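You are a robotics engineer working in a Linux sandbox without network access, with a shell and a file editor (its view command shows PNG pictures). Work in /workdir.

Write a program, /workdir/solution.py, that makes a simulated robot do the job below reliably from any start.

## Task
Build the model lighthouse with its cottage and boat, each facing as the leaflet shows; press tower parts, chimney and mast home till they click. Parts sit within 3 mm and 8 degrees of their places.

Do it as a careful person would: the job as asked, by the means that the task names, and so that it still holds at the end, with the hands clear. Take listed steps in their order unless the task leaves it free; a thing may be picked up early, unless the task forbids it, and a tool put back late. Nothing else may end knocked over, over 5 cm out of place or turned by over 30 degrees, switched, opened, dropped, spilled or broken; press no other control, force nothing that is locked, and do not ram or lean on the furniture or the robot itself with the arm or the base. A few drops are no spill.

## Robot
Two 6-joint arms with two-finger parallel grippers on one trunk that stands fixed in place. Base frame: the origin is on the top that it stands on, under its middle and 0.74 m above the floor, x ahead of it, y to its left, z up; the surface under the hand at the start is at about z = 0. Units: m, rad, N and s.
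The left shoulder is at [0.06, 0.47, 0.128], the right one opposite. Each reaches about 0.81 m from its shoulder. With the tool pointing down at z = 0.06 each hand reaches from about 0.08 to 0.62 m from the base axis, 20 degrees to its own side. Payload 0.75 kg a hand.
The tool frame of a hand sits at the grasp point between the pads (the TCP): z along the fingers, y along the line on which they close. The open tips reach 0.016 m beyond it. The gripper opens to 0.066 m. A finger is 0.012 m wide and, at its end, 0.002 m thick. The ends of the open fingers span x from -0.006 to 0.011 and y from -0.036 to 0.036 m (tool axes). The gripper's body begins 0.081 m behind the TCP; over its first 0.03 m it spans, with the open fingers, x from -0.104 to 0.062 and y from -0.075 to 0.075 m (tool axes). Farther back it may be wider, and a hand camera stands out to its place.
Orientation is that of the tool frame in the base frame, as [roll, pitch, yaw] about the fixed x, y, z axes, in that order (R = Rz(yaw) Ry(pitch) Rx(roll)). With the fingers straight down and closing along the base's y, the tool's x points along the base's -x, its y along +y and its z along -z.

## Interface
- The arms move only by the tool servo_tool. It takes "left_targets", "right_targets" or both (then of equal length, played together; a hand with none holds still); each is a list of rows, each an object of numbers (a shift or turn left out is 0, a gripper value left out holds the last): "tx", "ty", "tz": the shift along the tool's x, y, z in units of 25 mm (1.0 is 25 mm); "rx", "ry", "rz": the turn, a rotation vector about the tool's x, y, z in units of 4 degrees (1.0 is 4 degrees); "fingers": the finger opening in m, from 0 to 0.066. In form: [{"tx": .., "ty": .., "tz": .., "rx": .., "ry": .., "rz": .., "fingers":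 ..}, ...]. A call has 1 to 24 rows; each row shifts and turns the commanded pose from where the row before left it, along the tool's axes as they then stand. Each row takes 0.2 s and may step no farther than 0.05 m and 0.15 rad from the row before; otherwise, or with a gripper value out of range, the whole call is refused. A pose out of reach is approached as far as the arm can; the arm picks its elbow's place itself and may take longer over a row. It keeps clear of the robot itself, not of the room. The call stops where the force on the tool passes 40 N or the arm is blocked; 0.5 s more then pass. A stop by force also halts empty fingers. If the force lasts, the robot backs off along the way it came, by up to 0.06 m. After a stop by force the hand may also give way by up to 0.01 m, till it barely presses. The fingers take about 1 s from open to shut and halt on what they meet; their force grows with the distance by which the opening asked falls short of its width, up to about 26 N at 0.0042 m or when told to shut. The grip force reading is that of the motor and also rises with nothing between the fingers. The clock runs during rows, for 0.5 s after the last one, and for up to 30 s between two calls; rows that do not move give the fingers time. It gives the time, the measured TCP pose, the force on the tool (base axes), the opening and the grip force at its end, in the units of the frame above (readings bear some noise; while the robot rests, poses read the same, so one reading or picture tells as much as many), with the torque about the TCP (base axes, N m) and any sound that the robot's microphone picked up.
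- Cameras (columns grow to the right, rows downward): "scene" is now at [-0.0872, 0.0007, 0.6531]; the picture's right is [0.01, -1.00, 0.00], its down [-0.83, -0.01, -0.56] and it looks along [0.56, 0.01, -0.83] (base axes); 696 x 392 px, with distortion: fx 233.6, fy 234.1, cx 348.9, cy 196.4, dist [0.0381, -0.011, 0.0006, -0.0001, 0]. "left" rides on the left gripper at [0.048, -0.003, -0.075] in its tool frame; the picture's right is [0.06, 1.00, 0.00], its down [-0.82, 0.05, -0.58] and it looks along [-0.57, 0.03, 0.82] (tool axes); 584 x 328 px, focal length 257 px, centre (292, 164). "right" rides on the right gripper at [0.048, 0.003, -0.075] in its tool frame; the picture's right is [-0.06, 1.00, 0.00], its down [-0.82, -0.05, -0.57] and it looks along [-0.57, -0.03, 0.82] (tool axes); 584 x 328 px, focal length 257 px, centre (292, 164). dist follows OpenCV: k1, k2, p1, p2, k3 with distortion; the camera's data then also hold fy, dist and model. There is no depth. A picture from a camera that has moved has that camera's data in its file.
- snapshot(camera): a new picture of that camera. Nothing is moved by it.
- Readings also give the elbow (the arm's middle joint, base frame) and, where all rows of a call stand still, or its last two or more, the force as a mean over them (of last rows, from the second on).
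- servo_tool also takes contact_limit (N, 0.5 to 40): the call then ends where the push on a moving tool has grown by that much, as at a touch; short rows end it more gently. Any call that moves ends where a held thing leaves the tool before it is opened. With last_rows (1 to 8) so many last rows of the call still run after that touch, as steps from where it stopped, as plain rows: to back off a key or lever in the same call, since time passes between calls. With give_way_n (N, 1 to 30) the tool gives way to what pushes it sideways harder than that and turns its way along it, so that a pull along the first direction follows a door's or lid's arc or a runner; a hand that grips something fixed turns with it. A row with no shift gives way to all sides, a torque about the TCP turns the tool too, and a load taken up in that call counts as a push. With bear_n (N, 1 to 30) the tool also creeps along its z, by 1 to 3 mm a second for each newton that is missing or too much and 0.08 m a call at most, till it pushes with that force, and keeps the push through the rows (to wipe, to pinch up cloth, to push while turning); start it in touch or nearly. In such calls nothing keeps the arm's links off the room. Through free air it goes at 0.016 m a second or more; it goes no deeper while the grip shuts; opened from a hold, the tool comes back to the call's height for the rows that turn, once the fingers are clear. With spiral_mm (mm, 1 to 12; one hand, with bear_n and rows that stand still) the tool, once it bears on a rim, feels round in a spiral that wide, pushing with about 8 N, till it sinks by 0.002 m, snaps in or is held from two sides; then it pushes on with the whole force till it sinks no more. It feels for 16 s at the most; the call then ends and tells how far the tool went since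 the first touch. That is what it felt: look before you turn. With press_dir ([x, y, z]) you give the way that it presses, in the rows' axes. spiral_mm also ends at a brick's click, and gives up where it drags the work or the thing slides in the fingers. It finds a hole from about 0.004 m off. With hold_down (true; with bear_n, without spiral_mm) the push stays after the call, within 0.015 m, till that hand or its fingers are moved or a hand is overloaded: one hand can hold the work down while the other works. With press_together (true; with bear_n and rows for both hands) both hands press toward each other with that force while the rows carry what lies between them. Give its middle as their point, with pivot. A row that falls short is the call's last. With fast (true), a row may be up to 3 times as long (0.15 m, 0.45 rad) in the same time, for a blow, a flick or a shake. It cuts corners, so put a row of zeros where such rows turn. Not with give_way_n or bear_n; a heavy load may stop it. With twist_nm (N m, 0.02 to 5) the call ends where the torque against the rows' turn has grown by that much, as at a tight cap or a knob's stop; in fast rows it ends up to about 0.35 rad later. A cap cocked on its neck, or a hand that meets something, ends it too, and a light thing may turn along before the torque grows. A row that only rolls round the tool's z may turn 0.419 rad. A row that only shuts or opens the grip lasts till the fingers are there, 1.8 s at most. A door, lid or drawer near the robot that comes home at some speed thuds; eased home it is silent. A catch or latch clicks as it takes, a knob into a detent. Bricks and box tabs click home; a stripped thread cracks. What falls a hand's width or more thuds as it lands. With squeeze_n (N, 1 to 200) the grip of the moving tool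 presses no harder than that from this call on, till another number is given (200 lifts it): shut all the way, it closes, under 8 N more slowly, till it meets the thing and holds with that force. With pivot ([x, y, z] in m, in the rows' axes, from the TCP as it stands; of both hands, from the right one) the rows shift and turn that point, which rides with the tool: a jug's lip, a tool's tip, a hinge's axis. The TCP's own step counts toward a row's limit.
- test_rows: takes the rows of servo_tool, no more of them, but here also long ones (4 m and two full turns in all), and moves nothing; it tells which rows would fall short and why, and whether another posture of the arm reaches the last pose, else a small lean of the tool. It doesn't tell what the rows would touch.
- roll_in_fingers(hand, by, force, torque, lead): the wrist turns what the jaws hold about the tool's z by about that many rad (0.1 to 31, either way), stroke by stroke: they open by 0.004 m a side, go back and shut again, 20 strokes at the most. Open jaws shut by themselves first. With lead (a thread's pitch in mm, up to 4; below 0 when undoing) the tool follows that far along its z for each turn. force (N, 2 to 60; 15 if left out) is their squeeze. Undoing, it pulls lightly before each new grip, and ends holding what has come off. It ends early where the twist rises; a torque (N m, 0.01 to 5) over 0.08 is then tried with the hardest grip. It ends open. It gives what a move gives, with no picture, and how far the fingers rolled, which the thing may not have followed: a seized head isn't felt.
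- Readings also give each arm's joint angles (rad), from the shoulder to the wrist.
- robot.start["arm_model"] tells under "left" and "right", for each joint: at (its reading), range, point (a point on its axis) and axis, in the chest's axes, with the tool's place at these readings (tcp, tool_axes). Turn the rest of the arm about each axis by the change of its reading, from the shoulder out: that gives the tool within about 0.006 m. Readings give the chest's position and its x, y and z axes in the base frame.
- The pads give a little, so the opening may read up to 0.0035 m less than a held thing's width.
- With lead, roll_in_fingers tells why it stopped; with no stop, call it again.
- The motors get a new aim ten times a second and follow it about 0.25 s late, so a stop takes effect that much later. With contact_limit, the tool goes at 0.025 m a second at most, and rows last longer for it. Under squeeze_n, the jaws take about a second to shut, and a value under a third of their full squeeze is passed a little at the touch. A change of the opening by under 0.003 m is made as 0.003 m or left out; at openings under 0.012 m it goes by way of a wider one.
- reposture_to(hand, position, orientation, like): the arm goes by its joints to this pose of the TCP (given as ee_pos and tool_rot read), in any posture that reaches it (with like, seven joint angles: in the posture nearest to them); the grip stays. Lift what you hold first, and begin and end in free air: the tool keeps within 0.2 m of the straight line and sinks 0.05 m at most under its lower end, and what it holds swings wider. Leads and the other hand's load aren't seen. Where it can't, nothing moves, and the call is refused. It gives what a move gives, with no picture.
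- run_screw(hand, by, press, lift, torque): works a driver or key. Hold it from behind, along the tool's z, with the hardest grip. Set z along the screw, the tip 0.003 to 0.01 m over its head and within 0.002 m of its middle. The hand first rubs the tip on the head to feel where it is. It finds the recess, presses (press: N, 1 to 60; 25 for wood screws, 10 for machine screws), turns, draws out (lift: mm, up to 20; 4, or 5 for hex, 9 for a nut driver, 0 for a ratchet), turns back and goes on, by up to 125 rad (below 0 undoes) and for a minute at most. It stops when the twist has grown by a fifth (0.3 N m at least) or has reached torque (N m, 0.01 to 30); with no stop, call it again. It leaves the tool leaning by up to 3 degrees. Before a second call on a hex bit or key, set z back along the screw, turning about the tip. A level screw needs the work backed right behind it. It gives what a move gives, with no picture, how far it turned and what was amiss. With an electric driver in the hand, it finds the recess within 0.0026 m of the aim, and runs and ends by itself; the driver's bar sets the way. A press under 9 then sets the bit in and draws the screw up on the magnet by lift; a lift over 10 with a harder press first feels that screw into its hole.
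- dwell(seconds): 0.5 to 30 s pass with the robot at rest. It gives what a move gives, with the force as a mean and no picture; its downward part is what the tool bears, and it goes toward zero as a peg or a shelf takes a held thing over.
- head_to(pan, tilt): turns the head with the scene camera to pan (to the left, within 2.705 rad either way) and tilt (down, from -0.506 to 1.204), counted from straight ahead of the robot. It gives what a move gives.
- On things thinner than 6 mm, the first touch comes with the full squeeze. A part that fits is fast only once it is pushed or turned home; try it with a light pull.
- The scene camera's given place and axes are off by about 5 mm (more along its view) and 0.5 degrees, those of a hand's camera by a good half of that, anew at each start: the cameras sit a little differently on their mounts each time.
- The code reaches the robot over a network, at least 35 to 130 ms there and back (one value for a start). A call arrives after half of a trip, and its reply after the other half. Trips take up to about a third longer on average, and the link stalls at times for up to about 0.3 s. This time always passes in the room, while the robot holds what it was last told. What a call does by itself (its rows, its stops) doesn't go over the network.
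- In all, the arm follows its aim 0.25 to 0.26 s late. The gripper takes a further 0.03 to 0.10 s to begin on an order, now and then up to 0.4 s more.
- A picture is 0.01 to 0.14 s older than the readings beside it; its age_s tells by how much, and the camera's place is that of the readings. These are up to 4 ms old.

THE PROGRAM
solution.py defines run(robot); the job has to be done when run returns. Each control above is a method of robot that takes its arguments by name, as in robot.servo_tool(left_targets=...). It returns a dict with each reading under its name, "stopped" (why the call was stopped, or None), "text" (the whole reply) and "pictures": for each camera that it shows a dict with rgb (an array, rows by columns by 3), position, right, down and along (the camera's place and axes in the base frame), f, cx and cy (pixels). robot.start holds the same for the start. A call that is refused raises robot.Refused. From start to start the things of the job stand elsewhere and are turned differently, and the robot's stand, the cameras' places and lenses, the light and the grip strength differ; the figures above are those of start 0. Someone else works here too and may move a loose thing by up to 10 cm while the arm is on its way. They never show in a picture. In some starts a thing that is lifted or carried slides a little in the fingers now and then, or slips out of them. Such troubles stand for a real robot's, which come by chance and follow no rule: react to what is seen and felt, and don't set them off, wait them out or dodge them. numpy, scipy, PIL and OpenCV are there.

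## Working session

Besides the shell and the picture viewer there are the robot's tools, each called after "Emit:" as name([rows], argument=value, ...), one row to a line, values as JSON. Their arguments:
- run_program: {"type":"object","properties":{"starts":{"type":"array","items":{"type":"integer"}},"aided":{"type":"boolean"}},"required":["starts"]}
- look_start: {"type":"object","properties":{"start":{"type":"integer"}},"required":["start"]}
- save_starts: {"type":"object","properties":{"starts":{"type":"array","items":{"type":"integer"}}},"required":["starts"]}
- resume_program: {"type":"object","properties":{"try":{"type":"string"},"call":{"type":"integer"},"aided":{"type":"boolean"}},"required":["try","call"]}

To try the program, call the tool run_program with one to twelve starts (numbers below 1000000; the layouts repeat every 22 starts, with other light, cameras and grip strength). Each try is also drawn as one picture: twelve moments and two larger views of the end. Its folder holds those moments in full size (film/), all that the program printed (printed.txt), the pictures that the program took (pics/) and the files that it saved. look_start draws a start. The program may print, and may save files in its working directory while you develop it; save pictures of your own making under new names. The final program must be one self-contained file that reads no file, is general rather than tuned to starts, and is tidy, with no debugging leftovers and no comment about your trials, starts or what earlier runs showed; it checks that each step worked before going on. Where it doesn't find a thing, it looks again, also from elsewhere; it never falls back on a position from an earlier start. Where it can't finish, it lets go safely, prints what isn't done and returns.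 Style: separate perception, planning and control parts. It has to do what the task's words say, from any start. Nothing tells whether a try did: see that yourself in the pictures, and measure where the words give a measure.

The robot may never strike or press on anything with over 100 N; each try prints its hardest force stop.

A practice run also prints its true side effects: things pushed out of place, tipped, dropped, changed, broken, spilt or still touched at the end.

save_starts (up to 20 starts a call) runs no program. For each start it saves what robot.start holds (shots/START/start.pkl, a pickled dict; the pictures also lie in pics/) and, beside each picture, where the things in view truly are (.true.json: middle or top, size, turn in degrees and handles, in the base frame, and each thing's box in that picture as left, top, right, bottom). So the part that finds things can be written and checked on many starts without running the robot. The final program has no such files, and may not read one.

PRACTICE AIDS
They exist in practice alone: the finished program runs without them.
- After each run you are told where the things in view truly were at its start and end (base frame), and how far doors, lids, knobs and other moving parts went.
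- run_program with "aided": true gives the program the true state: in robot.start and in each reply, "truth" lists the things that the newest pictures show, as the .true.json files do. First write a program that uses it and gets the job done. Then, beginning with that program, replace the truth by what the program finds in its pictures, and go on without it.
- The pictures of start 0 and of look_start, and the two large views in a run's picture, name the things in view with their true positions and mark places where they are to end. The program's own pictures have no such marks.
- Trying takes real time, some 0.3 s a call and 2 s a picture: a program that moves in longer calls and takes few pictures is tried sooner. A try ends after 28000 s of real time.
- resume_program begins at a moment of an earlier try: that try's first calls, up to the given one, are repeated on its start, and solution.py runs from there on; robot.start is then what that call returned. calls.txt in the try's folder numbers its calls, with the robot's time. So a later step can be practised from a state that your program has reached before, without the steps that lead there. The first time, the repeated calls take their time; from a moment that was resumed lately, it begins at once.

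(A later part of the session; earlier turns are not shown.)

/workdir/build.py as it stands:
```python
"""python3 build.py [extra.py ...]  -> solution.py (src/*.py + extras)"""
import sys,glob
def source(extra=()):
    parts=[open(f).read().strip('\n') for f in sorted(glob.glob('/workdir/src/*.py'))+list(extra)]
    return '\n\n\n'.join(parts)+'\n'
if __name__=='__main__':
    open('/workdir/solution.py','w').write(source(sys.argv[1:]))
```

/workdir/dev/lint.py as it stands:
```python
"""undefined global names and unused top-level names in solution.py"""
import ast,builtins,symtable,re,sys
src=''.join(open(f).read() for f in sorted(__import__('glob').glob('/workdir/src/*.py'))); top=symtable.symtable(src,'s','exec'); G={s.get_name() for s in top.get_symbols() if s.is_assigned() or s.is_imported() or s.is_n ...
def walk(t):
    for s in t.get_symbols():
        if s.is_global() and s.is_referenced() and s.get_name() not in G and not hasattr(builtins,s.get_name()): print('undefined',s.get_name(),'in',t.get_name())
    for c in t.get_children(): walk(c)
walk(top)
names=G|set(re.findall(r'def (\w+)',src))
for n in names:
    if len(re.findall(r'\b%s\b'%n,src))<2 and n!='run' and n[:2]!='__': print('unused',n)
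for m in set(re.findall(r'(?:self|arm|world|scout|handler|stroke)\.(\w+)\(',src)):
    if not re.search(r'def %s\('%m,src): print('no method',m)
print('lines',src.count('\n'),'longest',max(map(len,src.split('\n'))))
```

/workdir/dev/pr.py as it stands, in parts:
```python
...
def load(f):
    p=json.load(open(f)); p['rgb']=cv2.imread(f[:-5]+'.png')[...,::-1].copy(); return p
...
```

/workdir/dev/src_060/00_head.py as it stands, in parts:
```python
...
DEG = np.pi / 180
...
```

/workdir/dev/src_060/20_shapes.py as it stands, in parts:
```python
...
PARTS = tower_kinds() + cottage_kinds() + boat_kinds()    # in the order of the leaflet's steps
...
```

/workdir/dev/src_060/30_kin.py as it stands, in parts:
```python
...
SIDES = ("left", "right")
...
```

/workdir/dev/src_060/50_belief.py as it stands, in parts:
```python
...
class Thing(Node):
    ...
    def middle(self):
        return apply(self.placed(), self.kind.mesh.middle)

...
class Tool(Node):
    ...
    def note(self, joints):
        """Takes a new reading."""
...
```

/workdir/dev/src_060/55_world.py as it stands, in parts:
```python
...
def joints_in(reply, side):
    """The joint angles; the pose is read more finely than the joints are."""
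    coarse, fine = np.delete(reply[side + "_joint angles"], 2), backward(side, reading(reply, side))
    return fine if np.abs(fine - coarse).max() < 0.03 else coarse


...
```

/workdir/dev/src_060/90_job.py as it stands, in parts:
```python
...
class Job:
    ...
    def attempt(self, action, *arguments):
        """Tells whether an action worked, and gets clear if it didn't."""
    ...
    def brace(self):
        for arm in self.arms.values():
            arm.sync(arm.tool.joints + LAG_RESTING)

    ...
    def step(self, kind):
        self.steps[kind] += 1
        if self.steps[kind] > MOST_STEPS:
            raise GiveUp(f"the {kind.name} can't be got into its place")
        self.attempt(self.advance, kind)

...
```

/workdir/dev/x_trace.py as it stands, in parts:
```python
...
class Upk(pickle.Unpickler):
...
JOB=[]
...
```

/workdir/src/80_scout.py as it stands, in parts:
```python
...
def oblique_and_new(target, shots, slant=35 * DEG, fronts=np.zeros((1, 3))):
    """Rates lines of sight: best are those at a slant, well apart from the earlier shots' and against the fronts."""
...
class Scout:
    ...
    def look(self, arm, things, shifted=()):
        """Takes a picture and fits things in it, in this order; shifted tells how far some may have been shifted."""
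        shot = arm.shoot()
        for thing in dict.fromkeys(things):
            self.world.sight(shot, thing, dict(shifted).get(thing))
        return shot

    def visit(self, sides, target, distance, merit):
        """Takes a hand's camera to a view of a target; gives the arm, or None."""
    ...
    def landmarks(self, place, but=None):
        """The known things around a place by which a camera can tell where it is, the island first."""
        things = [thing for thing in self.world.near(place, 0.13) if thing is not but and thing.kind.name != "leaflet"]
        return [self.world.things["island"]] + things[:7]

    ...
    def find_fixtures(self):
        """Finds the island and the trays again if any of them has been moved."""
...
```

```bash
cd /workdir && export OMP_NUM_THREADS=1 OPENBLAS_NUM_THREADS=1; for s in 198 204 208; do python3 dev/sm.py 061_start$s | grep -E "^#|glass|dome|search|\[T" | cut -c1-210; done; grep snapshot runs/059_start208/calls.txt | sed -n 9,12p; cp /tmp/w_059_start208.pkl dev/w208.pkl
```

```text
# 061_start198
  428 gallery R35 > 35 x1 p0  glass@435:.31
  578 glass R40 > 40 x1 p0  glass@588:.39
  633 inspect glass   beaco@637:.06! True [-0.2 -0.2 1.5 | -0.0 -0.6 0.0]
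  640 press again glass  
  640 glass R40 x0 p12  snap
  672 dome R40 > 40 x1 p0 
  721 inspect dome   True [0.1 1.0 1.5 | 0.4 0.4 0.1]
  730 press again dome  
  730 dome R45 x0 p12  snap
# 061_start204
  564 glass R45 > 45 x1 p0 
  623 inspect glass   beaco@627:.07! True [-0.2 -0.3 1.2 | -0.3 -0.1 0.0]
  632 press again glass  
  632 glass R45 x0 p12  snap
  663 dome R45 > 45 x1 p0 
  713 inspect dome   True [0.0 0.8 1.3 | 0.8 0.6 0.1]
  722 press again dome  
  722 dome R50 x0 p15  snap
# 061_start208
  560 glass R35 > 35 x1 p0 
  611 inspect glass   beaco@615:.05! True [-0.2 0.1 1.3 | 0.3 -0.4 0.0]
  618 press again glass  
  618 glass R36 x0 p21  snap
  650 dome R35 > 35 x1 p0 
  698 inspect dome   True [-0.0 0.8 1.3 | 0.5 -0.0 0.1]
  707 press again dome  
  707 dome R40 x0 p15  snap
35 97.0 s snapshot
39 106.2 s snapshot
44 136.7 s snapshot
50 151.3 s snapshot
```

```bash
cd /workdir && python3 - <<'EOF'
import json,glob,os,cv2,numpy as np
F=sorted(glob.glob('/workdir/runs/059_start204/pics/*.json'),key=lambda f:int(os.path.basename(f).split('_')[0]))
I=[]
for f in F:
    n=int(os.path.basename(f).split('_')[0])
    if 640<n<975:
        j=json.load(open(f)); d=np.array([.502,-.026,.232])-j['position']; z=d@j['along']; c=(292+257*d@j['right']/z,164+257*d@j['down']/z); r=int(min(257*.05/z,150))
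        im=cv2.resize(cv2.getRectSubPix(cv2.imread(f[:-5]+'.png'),(2*r,2*r),(float(np.clip(c[0],0,583)),float(np.clip(c[1],0,327)))),(200,200),interpolation=cv2.INTER_CUBIC)[::-1,::-1].copy()
        cv2.putText(im,os.path.basename(f)[:5],(3,14),0,.5,(0,255,255),1); I.append(im)
while len(I)%8: I.append(0*I[0])
cv2.imwrite('/tmp/s204.jpg',np.vstack([np.hstack(I[i:i+8]) for i in range(0,len(I),8)]))
EOF
cat > dev/x9.py <<'EOF'
CAP=260; CAP_S=500
def HOOK():
    init=Job.__init__
    def start(job,robot):
        w=Upk(open('/workdir/dev/w208.pkl','rb')).load(); W=World
        for side in SIDES: w.tools[side].note(joints_in(robot.start,side))
        globals()['World']=lambda s:w; init(job,robot); globals()['World']=W
        def prepare():
            job.brace()
            if EXAMINE:
                for k in ('chimney','cottage'): job.attempt(job.scout.examine,w.things[k]); job.scout.find_fixtures()
            else:
                job.scout.visit(['left'],w.things['chimney'].middle(),.15,oblique_and_new(w.things['chimney'].middle(),[],40*DEG))
                job.scout.look_around=lambda arm,place,but=None:job.scout.look(arm,job.scout.landmarks(place,but)[1:])
                lm=job.scout.landmarks
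                job.scout.landmarks=lambda *a:[t for t in lm(*a) if t.name!='island' or job.steps[PARTS[0]]>1]
        job.prepare=prepare; step=job.step
        def limited(kind):
            if kind.name!='foot': raise SystemError('stop')
            step(kind)
        job.step=limited; job.wind_up=lambda:None
    Job.__init__=start
    globals()['checkpoint']=lambda j:JOB.__setitem__(slice(None),[j])
EXAMINE=False
exec(open('/workdir/dev/x_trace.py').read())
EOF
python3 build.py dev/x9.py; sed -n 38,45p runs/059_start208/calls.txt
```

```text
38 106.0 s reposture_to
39 106.2 s snapshot
40 129.5 s servo_tool
41 130.3 s reposture_to
42 135.7 s servo_tool
43 136.6 s reposture_to
44 136.7 s snapshot
45 143.1 s servo_tool
```

View /tmp/s204.jpg

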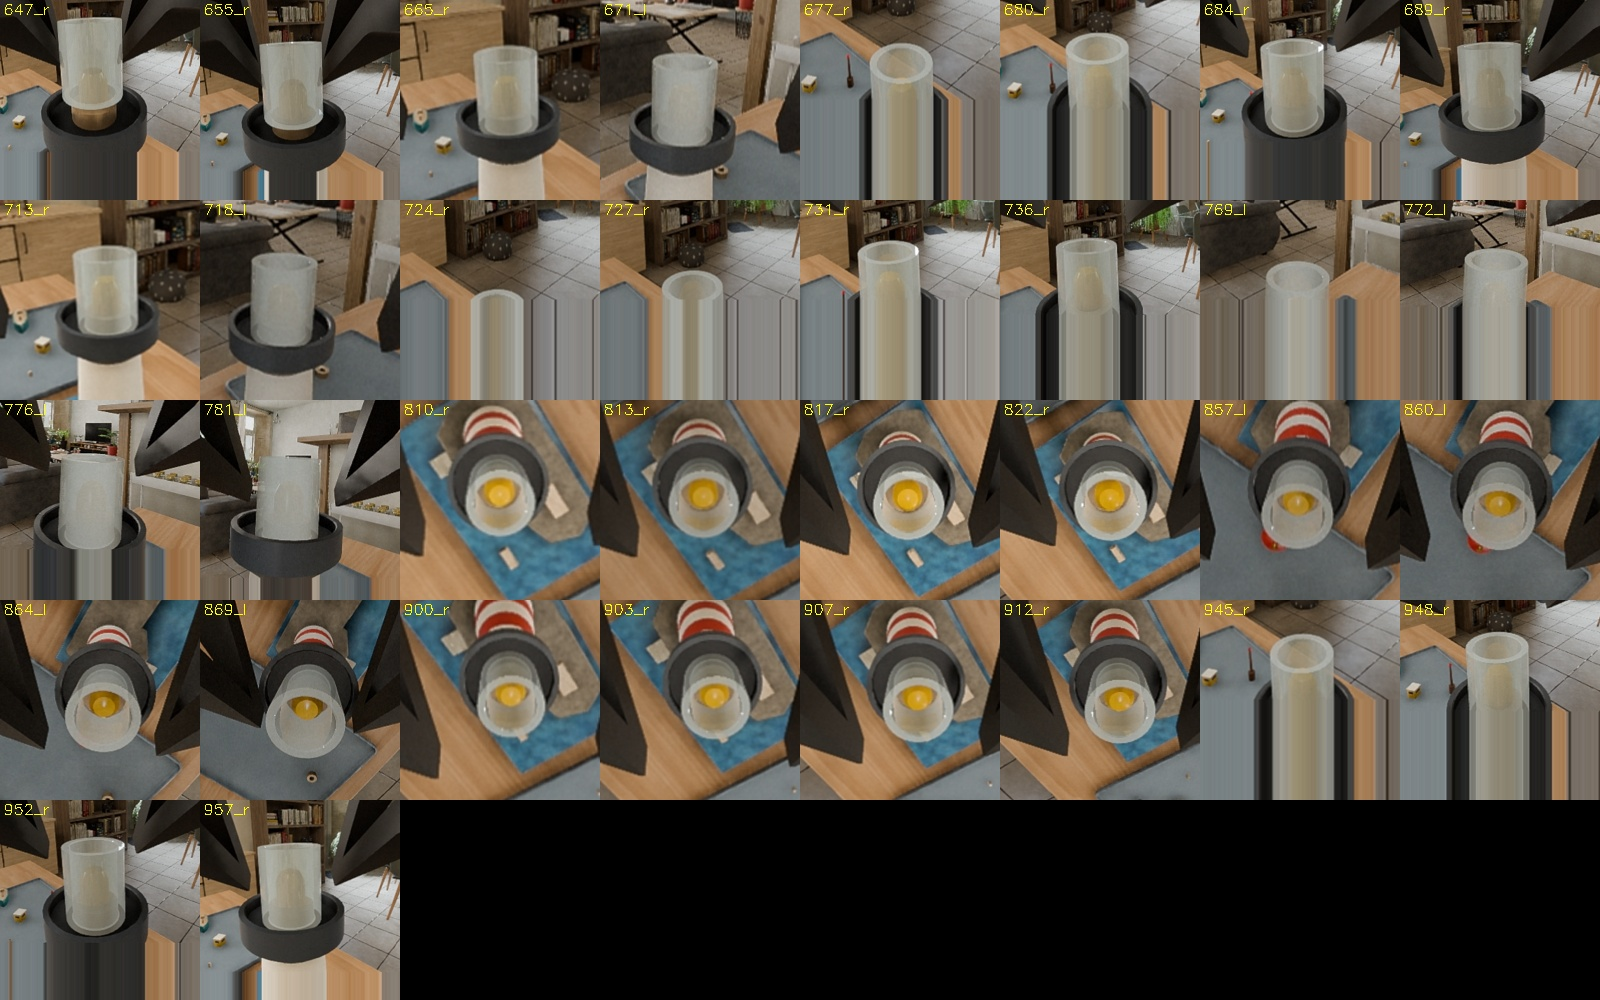

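Emit:
resume_program(try="059_start208", call=43)

```text
start 208: the program ran to its end; ended at 350 s after 146 calls; force stops 0; side effects: none; picture: runs/062_start208/film.png
truly, at the start (base frame, m): model island middle [0.518, -0.026, 0.02], turned 92.0 degrees; model beacon middle [0.658, -0.306, 0.02], turned 88.0 degrees; model cottage middle [0.402, 0.019, 0.018], turned -99.0 degrees; cottage roof middle [0.569, 0.359, 0.023], turned -63.0 degrees; model fishing boat middle [0.612, 0.284, 0.018], turned 5.0 degrees; wheelhouse middle [0.544, 0.261, 0.014], turned 135.0 degrees; tower foot middle [0.466, -0.227, 0.028], turned 73.0 degrees; wide red tower ring middle [0.555, -0.386, 0.026], turned 88.0 degrees; wide white tower ring middle [0.656, -0.229, 0.026], turned 88.0 degrees; narrow red tower ring middle [0.553, -0.3, 0.026], turned 88.0 degrees; narrow white tower ring middle [0.655, -0.384, 0.026], turned 88.0 degrees; tower gallery middle [0.455, -0.382, 0.015], turned 88.0 degrees; lantern glass middle [0.458, -0.302, 0.023], turned 88.0 degrees; lantern dome middle [0.561, -0.221, 0.024], turned 88.0 degrees; model chimney middle [0.666, 0.058, 0.007], turned 156.0 degrees; model mast middle [0.616, 0.214, 0.036], turned 84.0 degrees
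truly, at the end (base frame, m): model island middle [0.576, 0.007, 0.02], turned 90.0 degrees; model cottage middle [0.402, 0.019, 0.018], turned -99.0 degrees; cottage roof middle [0.569, 0.359, 0.023], turned -63.0 degrees; model fishing boat middle [0.612, 0.284, 0.018], turned 5.0 degrees; wheelhouse middle [0.544, 0.261, 0.014], turned 135.0 degrees; tower foot middle [0.558, -0.059, 0.054], turned 92.0 degrees; wide red tower ring middle [0.555, -0.386, 0.026], turned 88.0 degrees; wide white tower ring middle [0.656, -0.229, 0.026], turned 88.0 degrees; narrow red tower ring middle [0.553, -0.3, 0.026], turned 88.0 degrees; tower gallery middle [0.455, -0.382, 0.015], turned 88.0 degrees; lantern glass middle [0.458, -0.302, 0.023], turned 88.0 degrees; lantern dome middle [0.561, -0.221, 0.024], turned 88.0 degrees; model chimney middle [0.666, 0.058, 0.007], turned 156.0 degrees; model mast middle [0.616, 0.214, 0.036], turned 84.0 degrees; first lighthouse tray middle [0.558, -0.306, 0.007], turned 88.0 degrees; lighthouse leaflet middle [0.203, -0.132, 0.133], turned 86.0 degrees
Trying again: the island isn't where it was
, line 2984, in run
    job.build()
    ~~~~~~~~~^^
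  File "solution.py", line 2868, in build
    self.step(kind)
    ~~~~~~~~~^^^^^^
  File "solution.py", line 3009, in limited
    if kind.name!='foot': raise SystemError('stop')
                          ^^^^^^^^^^^^^^^^^^^^^^^^^
SystemError: stop

calls 146 real 249
```

```bash
cd /workdir && python3 build.py && python3 dev/lint.py; wc -l solution.py; grep -n "open(\|pickle\|RESUME\|savez\|imwrite" solution.py | head; tail -60 solution.py
```

```text
lines 2962 longest 145
2988 solution.py
        self.presses[thing] += 1
        raise Trouble(f"no arm can get at the {thing.name} to press it")

    def secure(self, latest):
        """Presses fitted pieces again as long as a joint is undone. One that pops meanwhile is shut before the round goes on."""
        world, rounds = self.world, defaultdict(Counter)    # how often each piece was pressed with so many joints undone
        root = stack(latest.kind)[0]
        world.clicks -= self.unheard[root]                  # a press on the latest piece also bears on the joints under it
        fitted = sorted((thing for thing in world.fitted() if thing.kind.clicks),
                        key=lambda thing: (stack(thing.kind)[0] is not root, thing.kind is PARTS[0]))
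        for _ in range(MOST_PRESSES):
            undone, pops = world.undone(), world.pops
            turns = rounds[undone]
            doubtful = [thing for thing in fitted if turns[thing] < (2 if pops else 6 if thing is latest else 0)]
            if undone <= 0 or not doubtful:
                break
            thing = min(doubtful, key=lambda thing: (turns[thing], thing not in self.weak))
            turns[thing] += 1
            self.attempt(self.press_again, thing)
            self.scout.accept(thing)
            if world.pops > pops:
                rounds[world.undone()].clear()
            if world.undone() < undone and thing is not latest:
                self.weak.add(thing)
        self.unheard[root] = max(world.undone(), 0)
        world.clicks, world.pops = world.clicks + self.unheard[root], 0

    def wind_up(self):
        """Puts down what is still held, takes the hands away and tells what isn't done."""
        handler = self.handler
        if handler is not None and handler.holding() and not any(self.attempt(self.put_away) for _ in range(2)):
            print(f"The {handler.thing.name} is still in the {handler.arm.side} hand.")
        self.handler = None
        for side in SIDES:
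            if not self.world.held(side):
                self.attempt(self.scout.park, side)
        unheard = sum(self.unheard.values())
        if unheard:
            print(f"Not done: {unheard} of the joints gave no click.")
        if self.pending():
            print("Not done: " + ", ".join(kind.name for kind in self.pending()) + ".")
        elif not unheard:
            print("The model is built.")

    def put_away(self):
        handler = self.handler
        handler.look_at_held()
        handler.move = plan_onward(self.world, handler.move, False, self.failed[handler.thing.kind])
        handler.set_down()


def run(robot):
    job = Job(robot)
    try:
        job.prepare()
        job.build()
    except GiveUp as reason:
        print(f"Giving up: {reason}.")
    finally:
        job.wind_up()
```

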